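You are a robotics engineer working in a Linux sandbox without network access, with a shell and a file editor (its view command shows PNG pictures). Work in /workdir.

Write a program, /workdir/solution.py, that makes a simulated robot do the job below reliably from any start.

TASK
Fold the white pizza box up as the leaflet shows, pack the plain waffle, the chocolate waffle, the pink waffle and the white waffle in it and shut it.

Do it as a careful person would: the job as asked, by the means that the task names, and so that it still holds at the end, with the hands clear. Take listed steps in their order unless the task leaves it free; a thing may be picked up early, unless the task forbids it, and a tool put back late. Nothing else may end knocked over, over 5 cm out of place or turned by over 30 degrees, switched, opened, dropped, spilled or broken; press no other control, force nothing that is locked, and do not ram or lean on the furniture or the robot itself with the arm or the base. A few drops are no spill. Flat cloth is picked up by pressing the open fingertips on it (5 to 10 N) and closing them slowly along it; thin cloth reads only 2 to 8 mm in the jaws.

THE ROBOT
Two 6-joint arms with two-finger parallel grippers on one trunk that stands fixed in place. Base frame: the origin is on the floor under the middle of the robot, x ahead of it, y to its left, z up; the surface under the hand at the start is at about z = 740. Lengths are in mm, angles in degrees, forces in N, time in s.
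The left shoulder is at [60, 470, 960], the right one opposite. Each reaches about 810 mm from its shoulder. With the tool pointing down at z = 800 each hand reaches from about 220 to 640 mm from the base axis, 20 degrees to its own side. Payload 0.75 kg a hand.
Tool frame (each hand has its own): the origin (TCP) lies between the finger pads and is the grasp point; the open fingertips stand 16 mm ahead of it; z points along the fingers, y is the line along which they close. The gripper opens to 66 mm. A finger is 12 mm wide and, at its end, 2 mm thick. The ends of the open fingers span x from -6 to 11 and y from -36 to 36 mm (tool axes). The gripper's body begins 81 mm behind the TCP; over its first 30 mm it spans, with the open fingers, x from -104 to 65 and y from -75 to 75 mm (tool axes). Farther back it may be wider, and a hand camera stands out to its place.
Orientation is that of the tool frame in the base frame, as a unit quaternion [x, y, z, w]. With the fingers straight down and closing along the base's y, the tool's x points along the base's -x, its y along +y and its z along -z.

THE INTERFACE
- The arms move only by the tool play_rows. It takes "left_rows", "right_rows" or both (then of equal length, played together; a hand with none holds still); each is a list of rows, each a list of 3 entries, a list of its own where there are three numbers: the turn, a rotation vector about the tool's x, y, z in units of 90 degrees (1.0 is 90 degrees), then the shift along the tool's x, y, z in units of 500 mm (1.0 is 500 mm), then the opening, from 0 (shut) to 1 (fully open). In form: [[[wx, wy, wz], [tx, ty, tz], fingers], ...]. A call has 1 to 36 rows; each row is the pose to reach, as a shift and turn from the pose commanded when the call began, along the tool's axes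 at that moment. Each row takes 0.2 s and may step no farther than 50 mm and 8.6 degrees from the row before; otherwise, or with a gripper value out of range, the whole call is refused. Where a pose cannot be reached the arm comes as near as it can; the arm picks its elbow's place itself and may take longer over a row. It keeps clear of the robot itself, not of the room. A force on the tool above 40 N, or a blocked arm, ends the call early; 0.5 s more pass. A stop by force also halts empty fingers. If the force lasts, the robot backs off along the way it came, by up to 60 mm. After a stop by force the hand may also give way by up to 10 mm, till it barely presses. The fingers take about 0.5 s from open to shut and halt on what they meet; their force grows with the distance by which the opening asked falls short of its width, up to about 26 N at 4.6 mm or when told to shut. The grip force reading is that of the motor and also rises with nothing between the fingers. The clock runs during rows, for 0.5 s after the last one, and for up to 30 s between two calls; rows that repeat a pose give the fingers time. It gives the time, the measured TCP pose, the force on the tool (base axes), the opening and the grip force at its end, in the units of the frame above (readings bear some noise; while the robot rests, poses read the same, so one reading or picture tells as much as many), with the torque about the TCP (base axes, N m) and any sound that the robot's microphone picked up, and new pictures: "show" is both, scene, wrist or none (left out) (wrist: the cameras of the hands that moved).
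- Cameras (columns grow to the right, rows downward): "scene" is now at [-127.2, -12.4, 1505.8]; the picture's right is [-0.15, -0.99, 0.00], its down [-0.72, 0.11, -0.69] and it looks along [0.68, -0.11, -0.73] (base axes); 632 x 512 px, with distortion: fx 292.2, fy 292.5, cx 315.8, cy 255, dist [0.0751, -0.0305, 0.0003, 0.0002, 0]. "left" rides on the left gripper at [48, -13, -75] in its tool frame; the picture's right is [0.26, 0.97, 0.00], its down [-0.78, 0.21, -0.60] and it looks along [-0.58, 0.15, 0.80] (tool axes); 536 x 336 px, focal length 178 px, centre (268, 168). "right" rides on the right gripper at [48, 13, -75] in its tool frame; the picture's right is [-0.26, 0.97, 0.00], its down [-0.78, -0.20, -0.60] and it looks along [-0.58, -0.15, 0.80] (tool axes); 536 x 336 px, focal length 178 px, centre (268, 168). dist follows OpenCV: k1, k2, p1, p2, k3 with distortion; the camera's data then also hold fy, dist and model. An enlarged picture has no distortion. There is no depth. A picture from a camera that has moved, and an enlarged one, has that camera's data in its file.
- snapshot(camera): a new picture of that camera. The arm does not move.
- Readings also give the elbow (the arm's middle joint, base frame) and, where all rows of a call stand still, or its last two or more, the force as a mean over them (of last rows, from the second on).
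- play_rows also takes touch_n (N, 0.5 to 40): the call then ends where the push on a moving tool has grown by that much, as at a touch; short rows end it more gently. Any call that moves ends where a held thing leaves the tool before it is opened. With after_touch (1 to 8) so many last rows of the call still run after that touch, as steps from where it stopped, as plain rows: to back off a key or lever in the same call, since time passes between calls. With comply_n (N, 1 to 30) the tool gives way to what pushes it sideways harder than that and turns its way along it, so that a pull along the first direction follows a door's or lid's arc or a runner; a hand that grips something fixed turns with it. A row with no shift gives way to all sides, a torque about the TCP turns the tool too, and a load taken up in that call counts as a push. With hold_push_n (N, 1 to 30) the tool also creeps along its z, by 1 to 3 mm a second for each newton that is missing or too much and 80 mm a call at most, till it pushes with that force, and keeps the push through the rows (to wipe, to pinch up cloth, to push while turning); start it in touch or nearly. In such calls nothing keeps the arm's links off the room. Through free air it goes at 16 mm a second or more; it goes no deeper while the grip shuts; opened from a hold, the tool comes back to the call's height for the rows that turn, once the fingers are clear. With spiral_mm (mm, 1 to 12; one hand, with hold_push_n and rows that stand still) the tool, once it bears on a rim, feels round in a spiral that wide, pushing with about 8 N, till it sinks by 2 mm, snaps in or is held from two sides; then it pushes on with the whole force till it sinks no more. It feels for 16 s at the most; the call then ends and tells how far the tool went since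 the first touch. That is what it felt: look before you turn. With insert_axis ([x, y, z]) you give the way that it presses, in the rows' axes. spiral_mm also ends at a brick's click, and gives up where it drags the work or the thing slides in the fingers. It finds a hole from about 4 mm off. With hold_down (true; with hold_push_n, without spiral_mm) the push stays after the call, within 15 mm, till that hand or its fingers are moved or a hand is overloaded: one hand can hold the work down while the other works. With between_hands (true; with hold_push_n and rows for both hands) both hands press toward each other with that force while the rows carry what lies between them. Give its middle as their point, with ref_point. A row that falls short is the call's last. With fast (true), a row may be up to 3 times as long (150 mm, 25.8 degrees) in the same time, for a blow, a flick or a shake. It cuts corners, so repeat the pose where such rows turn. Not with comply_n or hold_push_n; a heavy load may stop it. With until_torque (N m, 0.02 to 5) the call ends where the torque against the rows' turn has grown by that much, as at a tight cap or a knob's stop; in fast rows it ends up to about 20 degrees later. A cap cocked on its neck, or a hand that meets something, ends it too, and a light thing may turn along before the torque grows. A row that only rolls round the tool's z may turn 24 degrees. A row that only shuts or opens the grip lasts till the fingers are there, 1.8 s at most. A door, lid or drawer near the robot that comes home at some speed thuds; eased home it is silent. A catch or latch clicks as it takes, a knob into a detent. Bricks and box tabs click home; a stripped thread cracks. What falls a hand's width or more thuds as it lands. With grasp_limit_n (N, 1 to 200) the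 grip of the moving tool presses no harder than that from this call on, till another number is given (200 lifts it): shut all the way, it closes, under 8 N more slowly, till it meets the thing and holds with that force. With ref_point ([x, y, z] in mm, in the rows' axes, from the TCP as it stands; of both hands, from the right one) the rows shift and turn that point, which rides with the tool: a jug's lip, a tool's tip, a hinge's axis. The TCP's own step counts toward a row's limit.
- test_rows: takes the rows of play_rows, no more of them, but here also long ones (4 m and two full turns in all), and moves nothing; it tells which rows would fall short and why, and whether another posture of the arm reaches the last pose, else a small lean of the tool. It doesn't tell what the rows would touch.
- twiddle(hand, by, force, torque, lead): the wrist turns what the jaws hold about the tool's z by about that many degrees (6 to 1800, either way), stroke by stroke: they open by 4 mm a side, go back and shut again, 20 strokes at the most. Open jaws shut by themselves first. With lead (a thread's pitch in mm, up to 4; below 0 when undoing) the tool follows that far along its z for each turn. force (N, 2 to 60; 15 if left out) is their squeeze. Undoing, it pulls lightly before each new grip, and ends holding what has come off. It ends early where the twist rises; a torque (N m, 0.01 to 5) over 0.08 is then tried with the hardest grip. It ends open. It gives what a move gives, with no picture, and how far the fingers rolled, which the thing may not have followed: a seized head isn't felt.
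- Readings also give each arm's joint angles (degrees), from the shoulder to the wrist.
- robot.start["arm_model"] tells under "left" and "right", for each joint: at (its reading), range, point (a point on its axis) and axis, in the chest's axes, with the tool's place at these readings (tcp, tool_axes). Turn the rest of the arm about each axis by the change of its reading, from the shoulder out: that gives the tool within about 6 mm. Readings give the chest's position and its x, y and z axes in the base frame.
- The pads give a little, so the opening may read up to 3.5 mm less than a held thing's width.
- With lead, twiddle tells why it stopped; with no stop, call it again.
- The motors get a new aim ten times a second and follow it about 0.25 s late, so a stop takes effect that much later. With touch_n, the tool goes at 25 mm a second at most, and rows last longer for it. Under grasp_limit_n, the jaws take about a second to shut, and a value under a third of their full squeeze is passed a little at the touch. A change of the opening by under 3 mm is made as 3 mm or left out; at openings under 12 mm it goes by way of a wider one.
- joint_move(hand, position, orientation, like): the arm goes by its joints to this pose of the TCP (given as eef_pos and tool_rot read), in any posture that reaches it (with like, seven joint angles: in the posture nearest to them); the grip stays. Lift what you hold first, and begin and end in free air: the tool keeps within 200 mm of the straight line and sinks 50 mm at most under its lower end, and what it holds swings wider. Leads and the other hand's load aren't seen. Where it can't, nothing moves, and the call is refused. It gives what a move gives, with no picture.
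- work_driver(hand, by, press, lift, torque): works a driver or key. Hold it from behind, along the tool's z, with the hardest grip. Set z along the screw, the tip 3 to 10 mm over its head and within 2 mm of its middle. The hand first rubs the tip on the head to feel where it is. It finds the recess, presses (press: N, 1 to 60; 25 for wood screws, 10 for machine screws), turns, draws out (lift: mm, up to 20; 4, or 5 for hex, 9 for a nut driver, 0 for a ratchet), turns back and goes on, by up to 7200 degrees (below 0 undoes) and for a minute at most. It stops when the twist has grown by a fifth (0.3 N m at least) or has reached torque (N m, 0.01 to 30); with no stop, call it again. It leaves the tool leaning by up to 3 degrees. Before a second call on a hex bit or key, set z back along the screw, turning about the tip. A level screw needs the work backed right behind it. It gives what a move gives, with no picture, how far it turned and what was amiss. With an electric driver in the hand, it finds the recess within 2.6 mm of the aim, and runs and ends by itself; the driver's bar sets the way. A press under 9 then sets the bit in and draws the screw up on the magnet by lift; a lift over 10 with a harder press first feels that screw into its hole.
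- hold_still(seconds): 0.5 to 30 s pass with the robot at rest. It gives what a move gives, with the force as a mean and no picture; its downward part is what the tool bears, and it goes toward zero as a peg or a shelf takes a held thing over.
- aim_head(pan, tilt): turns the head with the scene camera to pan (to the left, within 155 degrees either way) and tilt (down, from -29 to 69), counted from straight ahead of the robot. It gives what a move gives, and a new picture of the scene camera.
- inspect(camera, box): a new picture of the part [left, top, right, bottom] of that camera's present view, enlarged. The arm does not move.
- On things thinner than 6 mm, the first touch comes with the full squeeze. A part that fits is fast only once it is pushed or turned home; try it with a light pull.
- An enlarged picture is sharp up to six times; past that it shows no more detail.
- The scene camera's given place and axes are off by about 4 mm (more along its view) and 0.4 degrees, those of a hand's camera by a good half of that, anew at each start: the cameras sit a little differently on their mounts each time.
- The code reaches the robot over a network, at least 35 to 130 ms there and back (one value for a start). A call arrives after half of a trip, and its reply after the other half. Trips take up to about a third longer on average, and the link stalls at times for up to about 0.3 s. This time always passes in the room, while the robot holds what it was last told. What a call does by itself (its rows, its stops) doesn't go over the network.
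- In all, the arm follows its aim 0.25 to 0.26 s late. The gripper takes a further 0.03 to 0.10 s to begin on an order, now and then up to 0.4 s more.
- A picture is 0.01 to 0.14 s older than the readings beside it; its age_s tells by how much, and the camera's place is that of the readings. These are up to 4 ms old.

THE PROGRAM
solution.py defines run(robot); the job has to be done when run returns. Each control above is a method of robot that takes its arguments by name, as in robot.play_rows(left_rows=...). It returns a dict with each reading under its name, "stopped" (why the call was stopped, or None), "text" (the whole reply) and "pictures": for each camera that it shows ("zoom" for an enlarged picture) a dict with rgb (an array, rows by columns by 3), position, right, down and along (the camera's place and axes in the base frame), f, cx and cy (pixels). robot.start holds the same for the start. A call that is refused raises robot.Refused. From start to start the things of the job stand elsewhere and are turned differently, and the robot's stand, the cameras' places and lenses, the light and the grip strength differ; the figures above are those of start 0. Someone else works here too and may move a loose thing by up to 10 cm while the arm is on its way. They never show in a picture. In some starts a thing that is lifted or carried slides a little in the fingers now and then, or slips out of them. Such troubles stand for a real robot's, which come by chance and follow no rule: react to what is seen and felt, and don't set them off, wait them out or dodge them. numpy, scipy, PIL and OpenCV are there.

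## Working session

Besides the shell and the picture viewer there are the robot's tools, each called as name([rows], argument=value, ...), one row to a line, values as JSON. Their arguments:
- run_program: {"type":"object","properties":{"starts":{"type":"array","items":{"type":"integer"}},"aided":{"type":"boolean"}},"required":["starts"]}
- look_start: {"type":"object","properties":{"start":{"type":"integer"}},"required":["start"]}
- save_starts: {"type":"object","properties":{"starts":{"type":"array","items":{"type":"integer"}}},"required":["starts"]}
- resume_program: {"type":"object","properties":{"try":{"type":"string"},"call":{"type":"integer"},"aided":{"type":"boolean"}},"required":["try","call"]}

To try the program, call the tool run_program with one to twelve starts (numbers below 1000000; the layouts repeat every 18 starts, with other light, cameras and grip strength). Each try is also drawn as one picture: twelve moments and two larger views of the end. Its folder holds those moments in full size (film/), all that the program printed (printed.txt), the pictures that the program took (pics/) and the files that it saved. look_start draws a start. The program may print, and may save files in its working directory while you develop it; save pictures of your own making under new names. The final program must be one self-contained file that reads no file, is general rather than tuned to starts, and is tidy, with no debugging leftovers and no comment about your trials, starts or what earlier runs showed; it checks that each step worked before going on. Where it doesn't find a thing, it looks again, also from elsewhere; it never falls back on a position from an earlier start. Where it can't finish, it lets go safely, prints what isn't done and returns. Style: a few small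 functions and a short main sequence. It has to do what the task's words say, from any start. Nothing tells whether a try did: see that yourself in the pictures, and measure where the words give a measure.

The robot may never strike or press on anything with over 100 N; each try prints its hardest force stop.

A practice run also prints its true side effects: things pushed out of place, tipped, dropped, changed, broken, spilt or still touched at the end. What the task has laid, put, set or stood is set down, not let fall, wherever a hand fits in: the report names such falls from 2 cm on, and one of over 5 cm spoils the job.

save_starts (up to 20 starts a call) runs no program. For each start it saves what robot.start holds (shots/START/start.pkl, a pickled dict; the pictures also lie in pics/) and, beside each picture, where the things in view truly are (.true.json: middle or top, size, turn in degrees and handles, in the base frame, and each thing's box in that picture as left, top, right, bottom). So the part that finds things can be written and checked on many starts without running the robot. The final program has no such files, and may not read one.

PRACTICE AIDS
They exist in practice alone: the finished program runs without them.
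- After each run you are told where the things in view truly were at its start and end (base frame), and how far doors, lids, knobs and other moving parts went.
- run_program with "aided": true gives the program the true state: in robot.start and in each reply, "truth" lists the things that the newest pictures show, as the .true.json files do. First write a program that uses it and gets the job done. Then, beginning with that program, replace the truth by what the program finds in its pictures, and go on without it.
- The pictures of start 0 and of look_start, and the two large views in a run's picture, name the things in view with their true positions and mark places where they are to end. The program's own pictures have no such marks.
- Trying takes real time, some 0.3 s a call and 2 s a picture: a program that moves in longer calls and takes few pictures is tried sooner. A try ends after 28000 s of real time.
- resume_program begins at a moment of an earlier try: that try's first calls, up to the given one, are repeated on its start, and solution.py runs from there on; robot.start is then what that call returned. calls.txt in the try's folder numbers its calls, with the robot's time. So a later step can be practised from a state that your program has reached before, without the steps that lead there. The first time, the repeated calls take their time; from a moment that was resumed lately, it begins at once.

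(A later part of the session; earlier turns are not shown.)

```bash
cd /workdir && wc -l src/*.py && cat build.sh && cat src/09_*.py
```

```text
   85 src/01_geometry.py
   66 src/02_cameras.py
   65 src/03_blank.py
  252 src/04_arms.py
  222 src/05_box.py
  121 src/06_measuring.py
   90 src/07_planning.py
  145 src/08_moves.py
  210 src/09_folding.py
   90 src/10_lid.py
  134 src/11_waffles.py
   50 src/12_main.py
 1530 total
#!/bin/bash
# ./build.sh final | ./build.sh [goal text to stop at [extra dev file]] ; resume_program at any STAGE call finds its saved state by itself
cd /workdir
if [ "$1" = final ]; then cat src/*.py > solution.py; else
(cat src/*.py; echo; echo "STOP_AT = '$1'"; cat dev/wrap.py; [ -n "$2" ] && cat dev/$2.py) > solution.py; fi
python3 -m py_compile solution.py; date


# ---------------------------------------------------------------- folding a panel

# A panel's length; where along its crease it may be pinched, and where pushed; the angles that it is carried through
# and the fingertip's distance from the crease at each; how stiff it is; how long it is held; the least it must keep.
Fold = namedtuple("Fold", "length grips places angles radii strength dwell enough")
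FOLDS = {
    "side": Fold(50.5, (0, 30, -30, 55, -55), (45, -45), (5, 9, 48, 90, 150), (53, 45.5, 44.5, 43, 38), 1, 10, 77),
    "ear": Fold(None, (), (0,), (-70, -38, 90, 155), (49, 49, 45, 44), 0.4, 0.5, 75),
    "liner": Fold(48, (0,), (), (), (), None, None, None),
    "wing": Fold(42, (0, 15, -15), (0, 20, -20), (5, 9, 48, 90, 170), (44.5, 37, 36, 35, 32), 1, 2, 86),
    "flap": Fold(41, (0, 15, -15), (0, 20, -20), (5, 9, 48, 90, 122), (43.5, 36, 35, 34, 31), 1, 2, 56),
}
FLOOR_SPOTS = [(0, 30, 0), (0, -30, 0), (0, 62, 0), (0, -62, 0), (40, 50, 0), (-40, 50, 0), (40, -50, 0), (-40, -50, 0)]
LID_SPOTS = [(0, 200, 0), (0, 170, 0), (30, 200, 0), (-30, 200, 0)]
# the hand's tilt, with its outer finger just clear of the table; its grip; its push inward, which keeps that finger on the edge
PINCHES = [(-2.4, 15, 5), (-2.4, 17, 8), (-2.7, 13, 6)]


def fold_of(name):
    return FOLDS[name.split()[-1]]


def pinching(box, name, along, lean, finger, tilt, inset, width, clear=0):
    """The pose of a hand whose inner fingertip stands just inside a panel's crease."""
    crease, out, _ = box.crease(name, along)
    R = turn(np.cross(out, UP), tilt) @ turn(out, lean) @ attitude(-UP, finger * out)
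    return crease - inset * out + (CARD / 2 + clear + droop(R)) * UP - R @ fingertip(-finger, width), R


def plan_pinch(rig, box, name, tried=0):
    """The cost, the arm and its stance for a pinch; after misses other places along the crease are preferred."""
    fold, card, wide = fold_of(name), box.rims(), min(fold_of(name).length + 17, OPEN)

    def cost(arm, along, lean, finger):
        poses = [(*pinching(box, name, along, lean, finger, tilt, 5, wide), wide) for tilt in (-3, 15, 30, 38, 46)]
        rank = (fold.grips.index(along) - tried // 2) % len(fold.grips)
        return abs(lean - (0, 10, -10, 0)[tried // 3]) + 3 * rank + awkwardness(arm, poses, card, room=25)
    return cheapest((cost(*choice), *choice) for choice in product(rig.arms, fold.grips, range(-30, 31, 5), (-1, 1)))


def pinch_up(rig, box, name, tried):
    """One fingertip pins the card just inside a flat panel's crease, the other meets the panel's edge and takes it up."""
    arm, *stance = feasible(plan_pinch(rig, box, name, tried))
    level, squeeze, shove = PINCHES[tried % 3]
    if box.folds[name] > 5 and tried % 4 < 3:
        level = -1
    length, inward = fold_of(name).length, -shove * box.crease(name)[1]
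    wide = min(length + 17, OPEN)
    inset = wide - length - 5.5
    hand = lambda tilt, width, clear=0: pinching(box, name, *stance, tilt, inset, width, clear)
    come_down(rig, arm, *hand(level, wide), wide)
    press(rig, arm, 24)
    down = arm.aim[3]
    rig.move(arm, (*hand(level, length + inset - 3), length + inset - 3, down + inward))
    rig.grip(arm, 0, squeeze)
    if arm.width < length - 2:
        raise Trouble("the finger has missed the edge")
    push = lambda tilt: down * np.interp(tilt, (25, 46), (1, 0.6)) + inward * np.interp(tilt, (8, 20), (1, 0))
    with suppress(Slip):
        rig.move(arm, *[(*hand(tilt, arm.width - tilt / 10), 0, push(tilt))
                        for tilt in np.r_[level + 2, level + 5, np.linspace(7, 46, 9)]], pace=45)
    p, R = arm.pose()
    rig.move(arm, (p, R, arm.width + 1, FREE), (p + 4 * UP,), (p + 10 * UP, R, wide), hand(0, wide, 14), pace=12, grasp_limit_n=200)
    rise(rig, arm)


def lift(rig, box, name, least=15):
    """Breaks a flat panel's crease, so that a finger gets under it."""
    def act(tried):
        to_station(rig, box, name)
        pinch_up(rig, box.on_lid(), name, tried)
    achieve(rig, box, f"get the {name} off the table", lambda: box.folds[name] > least, act,
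            [{name: angle} for angle in range(0, 44, 4)], 10)


def plan_sweep(rig, box, name):
    """The cost of sweeping a panel round, the arm for it with its steps, and the other hand's pose."""
    fold, box = fold_of(name), box.on_lid()
    spots = box.point(LID_SPOTS, "lid") if PANELS[name][0] == "lid" else box.point(FLOOR_SPOTS)
    first = max(fold.angles[0], box.folds[name] - 34)
    course = np.linspace(first, fold.angles[-1], int((fold.angles[-1] - first) / 8) + 2)
    reach = np.interp(course, fold.angles, fold.radii)
    climb = np.interp(course, (-5, 60), (-7, 8)) * ("ear" in name)    # rubbing upward keeps an ear's corner off the floor

    def option(arm, along):
        crease, out, up = box.crease(name, along)
        spokes = [c * out + s * up for c, s in zip(*polar(course))]
        fronts = [c * up - s * out for c, s in zip(*polar(course))]
        points = [crease + r * spoke - 3.5 * front + z * UP for r, spoke, front, z in zip(reach, spokes, fronts, climb)]
        level = lambda v: unit(v * (1, 1, 0) + 1e-3 * out)
        behind = [[10 * level(-front), level(spoke) * np.interp(angle, (30, 90), (25, 0)) * ("ear" in name)]
                  for angle, spoke, front in zip(course, spokes, fronts)]
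        cost, poses = approach(arm, box, points, behind)
        if cost > 200:
            return (cost,)
        more, pinning = pin(rig.other(arm), box, spots, bulk_along(arm, poses))
        pushes = [front * fold.strength * (1.3 * max(angle, 0) + 29) / r for front, angle, r in zip(fronts, course, reach)]
        return cost + more + 3 * fold.places.index(along), arm, [(*pose, 0, push) for pose, push in zip(poses, pushes)], pinning
    return cheapest(option(*choice) for choice in product(rig.arms, fold.places))


def sweep(rig, box, name):
    """One hand pins the box, the other comes from behind a panel and carries it well past its place."""
    arm, path, pinning = feasible(plan_sweep(rig, box, name))
    other = rig.other(arm)
    come_down(rig, other, *pinning, 0)
    press(rig, other, 20)
    come_down(rig, arm, *path[0][:2], 0)
    carry(rig, {arm: path})
    rig.call("hold_still", seconds=fold_of(name).dwell)
    rig.move(arm, *[(p, R, 0, FREE) for p, R, *_ in path[-2:len(path) // 3:-2]], pace=12)
    rise(rig, arm)
    rise(rig, other)


def outcomes(name):
    """How a panel may stand after a sweep, which also bends back the ears that hang on it."""
    ears = riders(name)[1:]
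    return [{name: angle} | dict.fromkeys(ears, -bent) for angle in range(-48 * ("ear" in name), 120, 4)
            for bent in range(0, 1 + 48 * bool(ears and angle > 50), 12)]


def fold_in(rig, box, name):
    def act(tried):
        if tried and "ear" not in name:
            with suppress(Trouble):
                lift(rig, box, name, min(15 + 3 * tried, 21))
        to_station(rig, box, name)
        sweep(rig, box, name)
    achieve(rig, box, f"fold the {name}", lambda: box.folds[name] > fold_of(name).enough, act, outcomes(name))


# ---------------------------------------------------------------- the front wall

# steps; y and z of the inner fingertip; the hand's lean and opening; its push, and the slope of the liner that takes it
ROLL = course_of([(0, -189, 5, 40, 0, 0, 20), (2, -177, 7, 40, 0, 0, 20), (5, -165, 26, 40, 0, 0.7, 40),
                  (8, -148, 45, 38, 0, 1.2, 65), (11, -127, 61, 36, 0, 1.7, 90), (14, -105, 70, 35, 0, 2.2, 115),
                  (17, -84, 73, 34, 0, 2.7, 135), (21, -80, 73, 36, 66, 3, 135), (24, -78, 73, 50, 60, 3, 135),
                  (27, -70, 72, 48, 42, 3.5, 140), (30, -59, 68, 42, 35, 4, 155), (33, -52, 58, 24, 35, 4.5, 180),
                  (36, -50, 48, 14, 33, 5, 200), (39, -51, 39, 6, 31, 6, 218), (45, -44, 12, 0, 37, 0, 238),
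                  (48, -44, 12, 0, 37, 0, 238), (54, -72, 12, 0, 8.5, 0, 268)])
LOCKED = {"front": 90, "ledge": 80, "liner": 100}
LOOSE = [{"front": front, "ledge": 0.4 * (curl - 20), "liner": 0.6 * curl + 8}
         for front in range(0, 70, 3) for curl in range(20, 106, 5)]


def roll_over(rig, box):
    """One finger carries the liner up and over, the other stands the front wall up from outside; gives the arm, pinching."""
    def steps(aside, finger):
        for y, z, lean, width, push, slope in ROLL:
            R = turn(box.way(Y), aside) @ turn(box.way(X), lean) @ attitude(-UP, finger * box.way(Y))
            tip = box.point((0, y, max(z, CARD + droop(R))))
            yield tip - R @ fingertip(finger, width), R, width, push * box.way(vec(0, *polar(slope)[::-1]))
    arm, *stance = easiest(product(rig.arms, range(-30, 31, 10), (-1, 1)),
                           lambda arm, *c: abs(c[0]) + awkwardness(arm, list(steps(*c))[::3]))
    path, other = list(steps(*stance)), rig.other(arm)
    pinning, = feasible(pin(other, box, box.point([(0, 20, 0), (0, 40, 0), (0, 60, 0)]), bulk_along(arm, path)))
    come_down(rig, other, *pinning, 0)
    press(rig, other, 20)
    come_down(rig, arm, *path[0][:3])
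    carry(rig, {arm: path[:-6]}, 8)
    rig.move(arm, *path[-6:], (None, None, 0), (), pace=12, grasp_limit_n=200)
    for _ in range(3):
        if arm.width > 12:    # the tabs drag on the floor
            rig.move(arm, (arm.aim[0] + 3 * UP, None, arm.width + 3), (None, None, 0), (), ())
    if not 5 < arm.width < 12:
        raise Trouble("the front wall has not rolled over")
    rise(rig, other)
    return arm


def click_tabs(rig, box, arm):
    """The other hand presses on the ridge of the pinched wall, and the pinch is eased until the tabs find their slots."""
    other, inward = rig.other(arm), box.way(Y)
    spots = box.point([(85, -76, 56.5), (-85, -76, 56.5)])
    (p, R), = feasible(pin(other, box.folded(**LOCKED), spots, bulk_along(arm, [arm.aim])))
    rig.jump(other, other.above(*other.aim[:2], 30, 80), other.aim[1])
    come_down(rig, other, p + 10 * UP, R, 0, 40)
    for offset in (0, 3, -3, 1, 5, -1):
        ridge = p + inward * ((arm.tip() - spots[0]) @ inward + offset)
        rig.move(other, (ridge + 10 * UP,), (ridge + 6 * UP,), (), pace=3)
        ridge += inward * (other.lag() @ inward)
        rig.move(other, (ridge + 6 * UP,), (ridge + 2 * UP,), pace=2)
        for force in (8, 16, 24):
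            rig.move(other, (ridge - force / 10 * UP, None, None, -force * UP), (), pace=2)
        for width in (11, 0, 12, 0):
            if not rig.clicks:
                rig.grip(arm, width)
        rig.move(other, (ridge, None, None, FREE), (ridge + 10 * UP,), pace=3)
        if rig.clicks:
            break
    rise(rig, other)


def lock_front(rig, box):
    def act(_):
        to_station(rig, box, "liner")
        with suppress(Trouble):    # sides that lean out hold the ears up in the liner's way
            achieve(rig, box, "square the sides", lambda: min(box.folds["left side"], box.folds["right side"]) > 82,
                    lambda _: tow(rig, box, vec(*box.pose, 0)), tries=2)
        rig.clicks = 0
        arm = roll_over(rig, box)
        if not rig.clicks:
            click_tabs(rig, box, arm)
        rig.move(arm, (None, None, 30) if rig.clicks else (arm.aim[0] - 10 * box.way(Y), None, OPEN), (), (), (), ())
        rise(rig, arm)
    lift(rig, box, "liner")
    achieve(rig, box, "lock the front wall", lambda: rig.clicks > 0 and box.folds["front"] > 80, act, [LOCKED] + LOOSE, 5)
```

```bash
cd /workdir && cat src/01_*.py src/03_*.py src/04_*.py
```

```text
"""Folds the pizza box as its leaflet shows, packs the four waffles and shuts the lid.

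Lengths are in mm, angles in degrees, forces in N. The box frame has its origin on the table under the
middle of the box's floor, x across the box and y from the front wall toward the lid.
"""
import copy
from collections import namedtuple
from contextlib import suppress
from itertools import product

import cv2
import numpy as np
from scipy.ndimage import gaussian_filter, map_coordinates
from scipy.optimize import least_squares
from scipy.spatial.transform import Rotation

TABLE = 740.0
CARD = 3.0
PLATFORM = np.array([180.0, 833.0])    # the front and the top of the robot's own body
X, Y, UP = np.eye(3)


class Trouble(Exception):
    """A step that could not be finished."""


class Slip(Trouble):
    """What lay between the fingers has left them."""


# ---------------------------------------------------------------- geometry

def vec(*values):
    return np.array(values, float)


def unit(v):
    return np.asarray(v, float) / np.linalg.norm(v, axis=-1, keepdims=True)


def capped(v, most):
    return v * min(1, most / (np.linalg.norm(v) + 1e-9))


def spin(degrees):
    return Rotation.from_rotvec(degrees, degrees=True).as_matrix()


def spin_of(R):
    return Rotation.from_matrix(R).as_rotvec(degrees=True)


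def turn(axis, degrees):
    (x, y, z), c, s = axis, np.cos(np.radians(degrees)), np.sin(np.radians(degrees))
    return c * np.eye(3) + s * np.array([[0, -z, y], [z, 0, -x], [-y, x, 0]]) + (1 - c) * np.outer(axis, axis)


def wrap(degrees):
    return (degrees + 180) % 360 - 180


def polar(degrees):
    return np.cos(np.radians(degrees)), np.sin(np.radians(degrees))


def bearing(v):
    return np.degrees(np.arctan2(v[1], v[0]))


def attitude(along, closing):
    """The tool orientation whose fingers point `along` and close as nearly as may be along `closing`."""
    z = unit(along)
    y = unit(closing - np.dot(closing, z) * z)
    return np.column_stack([np.cross(y, z), y, z])


def leaning(toward, lean, roll=0):
    """Fingers leaning from straight down toward a bearing, closing across it but for the roll."""
    return turn(UP, toward) @ turn(Y, 180 - lean) @ turn(UP, roll)


def course_of(table):
    """A table whose first column counts steps, filled in step by step."""
    table = np.array(table, float)
    return np.column_stack([np.interp(np.arange(table[-1, 0] + 1), table[:, 0], part) for part in table.T[1:]])
# ---------------------------------------------------------------- the flat blank

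HALF_OUTLINE = [(42, -183.5), (44, -186.7), (74, -186.7), (76, -183.5), (101.5, -183.5), (104, -135.5), (104, -129),
                (108, -129), (110, -135.4), (145, -135.4), (155, -115.4), (155, -75.7), (157, -75.7), (157, 75.7),
                (155, 75.7), (155, 113), (145, 133), (110, 133), (102.4, 136), (110, 137), (120, 143), (132, 158),
                (144.5, 182), (144.5, 254), (102.4, 270), (102.4, 277.2), (97.5, 277.2), (86, 317.8)]
OUTLINE = np.array(HALF_OUTLINE + [(-x, y) for x, y in HALF_OUTLINE[::-1]])
SLOTS = [np.array([(a, -74.7), (a, -70), (b, -70), (b, -74.7)]) for a, b in ((41, 77), (-77, -41))]


def rim(polygon, step=5.0):
    """Points along a polygon's longer edges, with the directions along the edge and out of the polygon."""
    points, along = [], []
    for a, b in zip(polygon, np.roll(polygon, -1, 0)):
        length = np.linalg.norm(b - a)
        for t in np.arange(2.5, length - 2.4, step) if length > 4.5 else ():
            points.append((*(a + (b - a) * t / length), CARD))
            along.append((*(b - a) / length, 0))
    return np.array(points), np.array(along), np.cross(along, UP)


BLANK_RIM = [np.concatenate(part) for part in zip(rim(OUTLINE), *(rim(slot, 3) for slot in SLOTS))]


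def placed(pose, points):
    """Box-frame points in the base frame, for a pose (x, y, yaw) of the box."""
    return np.asarray(points, float) @ turn(UP, pose[2]).T + vec(pose[0], pose[1], TABLE)


def rim_at(pose):
    R = turn(UP, pose[2]).T
    return placed(pose, BLANK_RIM[0]), BLANK_RIM[1] @ R, BLANK_RIM[2] @ R


def rough_blank(view):
    """The pose at which the blank's outline best matches a pale patch on the table."""
    cell = 3.0
    xs, ys = np.arange(-130, 1000, cell), np.arange(-560, 720, cell)
    blue = view.from_above(xs, ys, TABLE + CARD)[..., 2].astype(np.float32)
    middle = blue[(xs > 260) & (xs < 580)][:, (ys > -200) & (ys < 380)]
    card = np.percentile(middle, 85)
    paleness = np.clip((blue / card - 0.72) / 0.2, 0, 1).astype(np.float32)
    best = (-1, None)
    for yaw in range(0, 360, 3):
        shape = np.zeros((240, 240), np.uint8)
        corners = OUTLINE @ turn(UP, yaw)[:2, :2].T / cell + 120
        cv2.fillPoly(shape, [np.round(corners[:, ::-1] * 16).astype(np.int32)], 1, shift=4)
        inside = (shape - cv2.erode(shape, np.ones((9, 9)))).astype(np.float32)
        outside = (cv2.dilate(shape, np.ones((9, 9))) - shape).astype(np.float32)
        score = cv2.matchTemplate(paleness, inside / inside.sum() - outside / outside.sum(), cv2.TM_CCORR)
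        row, column = np.unravel_index(score.argmax(), score.shape)
        if score.max() > best[0]:
            best = (score.max(), vec(xs[row + 120], ys[column + 120], yaw))
    return best[1]


def fit_rim(view, pose, reaches):
    """The pose that lays the blank's outline on the picture's edges."""
    for reach in reaches:
        at, across = view.normals(*rim_at(pose))
        found, ok = view.edges(at, across, reach)
        if ok.any():
            pose = least_squares(lambda p: misses(view, placed(p, BLANK_RIM[0][ok]), found[ok], across[ok]), pose,
                                 loss="cauchy", f_scale=max(0.5, reach / 5)).x
    return pose


# ---------------------------------------------------------------- the arms

FLANGE = np.array([[0, 0, 1.0], [0, 1, 0], [-1, 0, 0]])
STIFFNESS = vec(2.0, 5.5, 4.0, 0.7, 2.7, 0.5) * 1000 * np.radians(1)    # of the joints, N mm per square degree
OPEN = 66.0
FREE = np.zeros(3)


def fingertip(finger=0, width=0.0):
    """The middle of a finger's end in the tool frame; finger is -1 or 1, or 0 for both when shut."""
    return vec(2.5, finger * width / 2, 14.8)


def droop(R):
    """How far the lowest corner of a finger's end lies under that end's middle."""
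    return 5 * abs(R[2, 0]) + 1.2 * abs(R[2, 1])


def strides(a, b):
    """How many rows it takes from one pose to another."""
    return int(max(np.linalg.norm(b[0] - a[0]) / 45, np.linalg.norm(spin_of(a[1].T @ b[1])) / 8)) + 1


def between(a, b, t):
    return a[0] + t * (b[0] - a[0]), a[1] @ spin(t * spin_of(a[1].T @ b[1])), b[2]


class Arm:
    """One arm. Its motors' joint angles give the true pose once `error` is known."""

    def __init__(self, name, start):
        self.name = name
        self.side = 1 if name == "right" else -1
        self.shoulder = vec(60, -470 * self.side, 960)
        self.error = np.zeros(18)    # joint offsets; shift and tilt of the shoulder; shift and turn of the camera
        self.caution = 0    # further room to leave to the robot's body
        self.read(start)
        self.told = self.motor_pose(self.q)
        self.aim = (*self.pose(), self.width, FREE)
        camera, (p, R) = View(start["pictures"][name]), self.told
        self.mount = R.T @ (camera.place - p), R.T @ camera.axes

    def read(self, reply):
        get = lambda key: reply[f"{self.name}_{key}"]
        angles = np.delete(get("joint angles"), 2)
        q = self.motor_joints(vec(*get("eef_pos")), Rotation.from_quat(get("tool_rot")).as_matrix(), angles)
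        self.q = angles if q is None else q
        self.force, self.width = vec(*get("ft_force")), min(max(get("gripper_width"), 0), OPEN)

    def motor_pose(self, q):
        upper = turn(UP, self.side * q[0]) @ turn(Y, q[1])
        fore = upper @ turn(Y, q[2] - 90)
        R = fore @ turn(X, self.side * q[3]) @ turn(Y, q[4]) @ turn(X, self.side * q[5]) @ FLANGE
        return self.shoulder + upper @ vec(60, 0, 300) + 300 * fore[:, 0] + 200 * R[:, 2], R

    def motor_joints(self, p, R, like):
        wrist = p - 200 * R[:, 2] - self.shoulder
        span, upper, fore = np.linalg.norm(wrist), np.hypot(60, 300), 300
        if span > upper + fore - 1:
            return None
        rise = bearing((np.hypot(*wrist[:2]), wrist[2]))
        corner = lambda a, b: np.degrees(np.arccos((a * a + span * span - b * b) / (2 * a * span)))
        lift, pitch = bearing((60, 300)) - rise - corner(upper, fore), corner(fore, upper) - rise
        M = (turn(UP, bearing(wrist)) @ turn(Y, pitch)).T @ R @ FLANGE.T
        bend = np.degrees(np.arccos(np.clip(M[0, 0], -1, 1)))
        twist, roll = self.side * bearing((-M[2, 0], M[1, 0])), self.side * bearing((M[0, 2], M[0, 1]))
        arm = self.side * bearing(wrist), lift, pitch + 90 - lift
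        both = vec(*arm, twist, bend, roll), vec(*arm, wrap(twist + 180), -bend, wrap(roll + 180))
        return min(both, key=lambda q: np.abs(q - like)[3:5].sum())

    def pose(self, q=None, error=None):
        """The true pose of the tool at these motor angles."""
        e = self.error if error is None else error
        p, R = self.motor_pose((self.q if q is None else q) + e[:6])
        tilt = spin(e[9:12])
        return self.shoulder + e[6:9] + tilt @ (p - self.shoulder), tilt @ R

    def joints(self, p, R, like=vec(0, 0, 90, 0, 60, 0)):
        """The motor angles for a true pose, or None where the arm cannot take it."""
        back = spin(self.error[9:12]).T
        q = self.motor_joints(self.shoulder + back @ (p - self.shoulder - self.error[6:9]), back @ R, like)
        if q is None or q[1] > 68 or q[2] < 20 or q[4] > 122 or np.abs(q[[3, 5]]).max() > 168:
            return None
        return q - self.error[:6]

    def camera(self, view, q=None, error=None):
        """A picture of the hand's camera, seen from where that camera truly is."""
        e = self.error if error is None else error
        p, R = self.pose(q, e)
        return view.seen_from(p + R @ (self.mount[0] + e[12:15]), R @ self.mount[1] @ spin(e[15:]))

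    def yielding(self, q):
        """How far each joint sags under the arm's weight, and the play that its friction leaves."""
        fore = turn(Y, q[1] + q[2] - 90)
        hand = 1.025 * (fore @ turn(X, q[3]) @ turn(Y, q[4]))[0, 0]
        elbow = 4.25 * fore[0, 0] + hand
        shoulder = elbow + 7.0 * np.sin(np.radians(q[1] + 11.3))
        return (vec(0, 0.125 * shoulder + 0.042, 0.251 * elbow - 0.572, 0, 0.11 * hand, 0),
                vec(0.122, 0.261 + 0.066 * shoulder, 0.729 - 0.082 * elbow, 0.17, 0.19, 0.156))

    def levers(self, q):
        """How far the fingertips go for a degree of each joint."""
        tips = np.array([p + R @ fingertip() for p, R in map(self.motor_pose, q + np.eye(7, 6) * 0.1)])
        return (tips[:6] - tips[6]) / 0.1

    def bracing(self, q, push):
        """How far beyond these angles the joints have to be asked for the fingertips to give this push."""
        return self.levers(q) @ push / STIFFNESS if push.any() else 0

    def above(self, p, R, height, inward):
        """A place that high over p and at least that far toward the shoulder, where the hand can be turned so."""
        for back in range(inward, 200, 10):
            place = p + height * UP + back * unit((self.shoulder - p) * (0.6, 1, 0))
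            q = self.joints(place, R)
            if q is not None and q[2] > 30:
                return place
        raise Trouble(f"the {self.name} arm cannot reach over {p.round()}")

    def tip(self):
        p, R = self.pose()
        return p + R @ fingertip()

    def lag(self):
        return self.aim[0] + self.aim[1] @ fingertip() - self.tip()

    def lacking(self):
        """The further push that would make up for the fingertips' lag."""
        levers = self.levers(self.q)
        return np.linalg.solve(levers.T @ (levers / STIFFNESS[:, None]), self.lag())

    def orders(self, steps):
        """The poses to ask of the motors for these true poses: each beyond the joints' sag and play."""
        q = self.q
        sag, play = self.yielding(q)
        asked = self.motor_joints(*self.told, q)
        lead = np.clip((asked + sag - q) / play, -1, 1) if asked is not None else 0
        orders = []
        for p, R, width, push in steps:
            before, q = q, self.joints(p, R, q)
            if q is None:
                raise Trouble(f"the {self.name} arm cannot reach {p.round()}")
            sag, play = self.yielding(q)
            q = q + self.bracing(q, push)
            lead = np.clip(lead + (q - before) / 0.12, -1, 1)
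            relief = np.interp(-push[2], (8, 20), (1, 0.5))    # pushing down takes the weight off the gears
            orders.append((*self.motor_pose(q - sag + relief * lead * play), width))
        return orders

    def rows(self, orders):
        p0, R0 = self.told
        return [[(spin_of(R0.T @ R) / 90).tolist(), (R0.T @ (p - p0) / 500).tolist(), width / OPEN] for p, R, width in orders]

    def steps(self, *waypoints, pace=25):
        """Waypoints (place, orientation, opening, push; None keeps it) cut into steps of `pace` mm at the most."""
        steps, last = [], self.aim
        for waypoint in waypoints:
            goal = [old if new is None else new for old, new in zip(last, (*waypoint, None, None, None, None))]
            swing = spin_of(last[1].T @ goal[1])
            count = int(max(np.linalg.norm(goal[0] - last[0]) / pace, np.linalg.norm(swing) / min(5, pace),
                            np.linalg.norm(goal[3] - last[3]) / 8) + 0.999)
            width = last[2] if last[2] > 0 else min(self.width, goal[2])
            for t in np.arange(1, max(count, 1) + 1) / max(count, 1):
                steps.append((last[0] + t * (goal[0] - last[0]), last[1] @ spin(t * swing),
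                              float(width + t * (goal[2] - width)), last[3] + t * (goal[3] - last[3])))
            last = goal
        return steps


class Rig:
    """The robot with its two arms and its head."""

    def __init__(self, robot):
        self.robot = robot
        self.arms = self.left, self.right = Arm("left", robot.start), Arm("right", robot.start)
        self.scene = View(robot.start["pictures"]["scene"])
        self.head_error = np.zeros((2, 3))    # shift and turn of the scene camera, in its own axes
        self.white = np.ones(3)    # the colour of the card in this light
        self.clear = -np.inf    # the y from which the table is free of waffles
        self.ceiling = TABLE    # the height from which hands pass over the card
        self.clicks = 0

    def other(self, arm):
        return self.left if arm is self.right else self.right

    def call(self, control, **arguments):
        try:
            reply = getattr(self.robot, control)(**arguments)
        except self.robot.Refused as refusal:
            raise Trouble(str(refusal)) from None
        for arm in self.arms if "left_eef_pos" in reply else ():
            arm.read(reply)
        self.clicks += reply.get("heard", "").count("click")
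        return reply

    def check(self, reply):
        """After a stop the motors hold the arms where they are."""
        if reply["stopped"] or "out of reach" in reply["text"]:
            for arm in self.arms:
                arm.told, arm.aim = arm.motor_pose(arm.q - arm.yielding(arm.q)[0]), (*arm.pose(), arm.aim[2], FREE)
                arm.caution = min(arm.caution + 4 * ("robot's body" in reply["text"]), 12)
            reason = reply["stopped"] or "a pose is out of reach"
            raise (Slip if "left the tool" in reason else Trouble)(reason)

    def jump(self, arm, p, R):
        """Goes through free air by the joints."""
        q = arm.joints(p, R)
        if q is None:
            raise Trouble(f"the {arm.name} arm cannot reach {p.round()}")
        told = arm.motor_pose(q - arm.yielding(q)[0])
        reply = self.call("joint_move", hand=arm.name, position=told[0].tolist(),
                          orientation=Rotation.from_matrix(told[1]).as_quat().tolist(), like=np.insert(q, 2, 0).tolist())
        arm.told, arm.aim = told, (p, R, arm.aim[2], FREE)
        self.check(reply)

    def play(self, paths, **options):
        """Plays the steps of one arm or both."""
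        length = max(map(len, paths.values()))
        paths = {arm: (path + path[-1:] * length)[:length] for arm, path in paths.items()}
        orders = {arm: [(*arm.told, 0)] + arm.orders(path) for arm, path in paths.items()}
        cuts = [max(strides(*each[k:k + 2]) for each in orders.values()) for k in range(length)]
        ticks = [(k, (n + 1) / count) for k, count in enumerate(cuts) for n in range(count)]
        for first in range(0, len(ticks), 36):
            part = ticks[first:first + 36]
            asked = {arm: [between(*each[k:k + 2], t) for k, t in part] for arm, each in orders.items()}
            reply = self.call("play_rows", **{arm.name + "_rows": arm.rows(each) for arm, each in asked.items()}, **options)
            for arm, path in paths.items():
                arm.told, arm.aim = asked[arm][-1][:2], path[part[-1][0]]
            self.check(reply)

    def move(self, arm, *waypoints, pace=25, **options):
        self.play({arm: arm.steps(*waypoints, pace=pace)}, **options)

    def grip(self, arm, width, force=200):
        """Moves the fingers alone."""
        reply = self.call("play_rows", **{arm.name + "_rows": [[[0, 0, 0], [0, 0, 0], width / OPEN]] * 2}, grasp_limit_n=force)
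        arm.aim = (*arm.aim[:2], width, arm.aim[3])
        self.check(reply)

    def glance(self, arm):
        return arm.camera(View(self.call("snapshot", camera=arm.name)["pictures"][arm.name]))

    def face(self, pan, tilt):
        self.scene = View(self.call("aim_head", pan=pan, tilt=tilt)["pictures"]["scene"])

    def zoom(self, points, margin=8):
        """An enlarged scene picture that holds these points."""
        pixels = self.scene.pixel(np.asarray(points))
        box = np.r_[np.maximum(pixels.min(0) - margin, 0), np.minimum(pixels.max(0) + margin, self.scene.size)]
        view = View(self.call("inspect", camera="scene", box=[int(v) for v in box])["pictures"]["zoom"])
        return view.nudged((self.head_error @ self.scene.axes.T).ravel())
```

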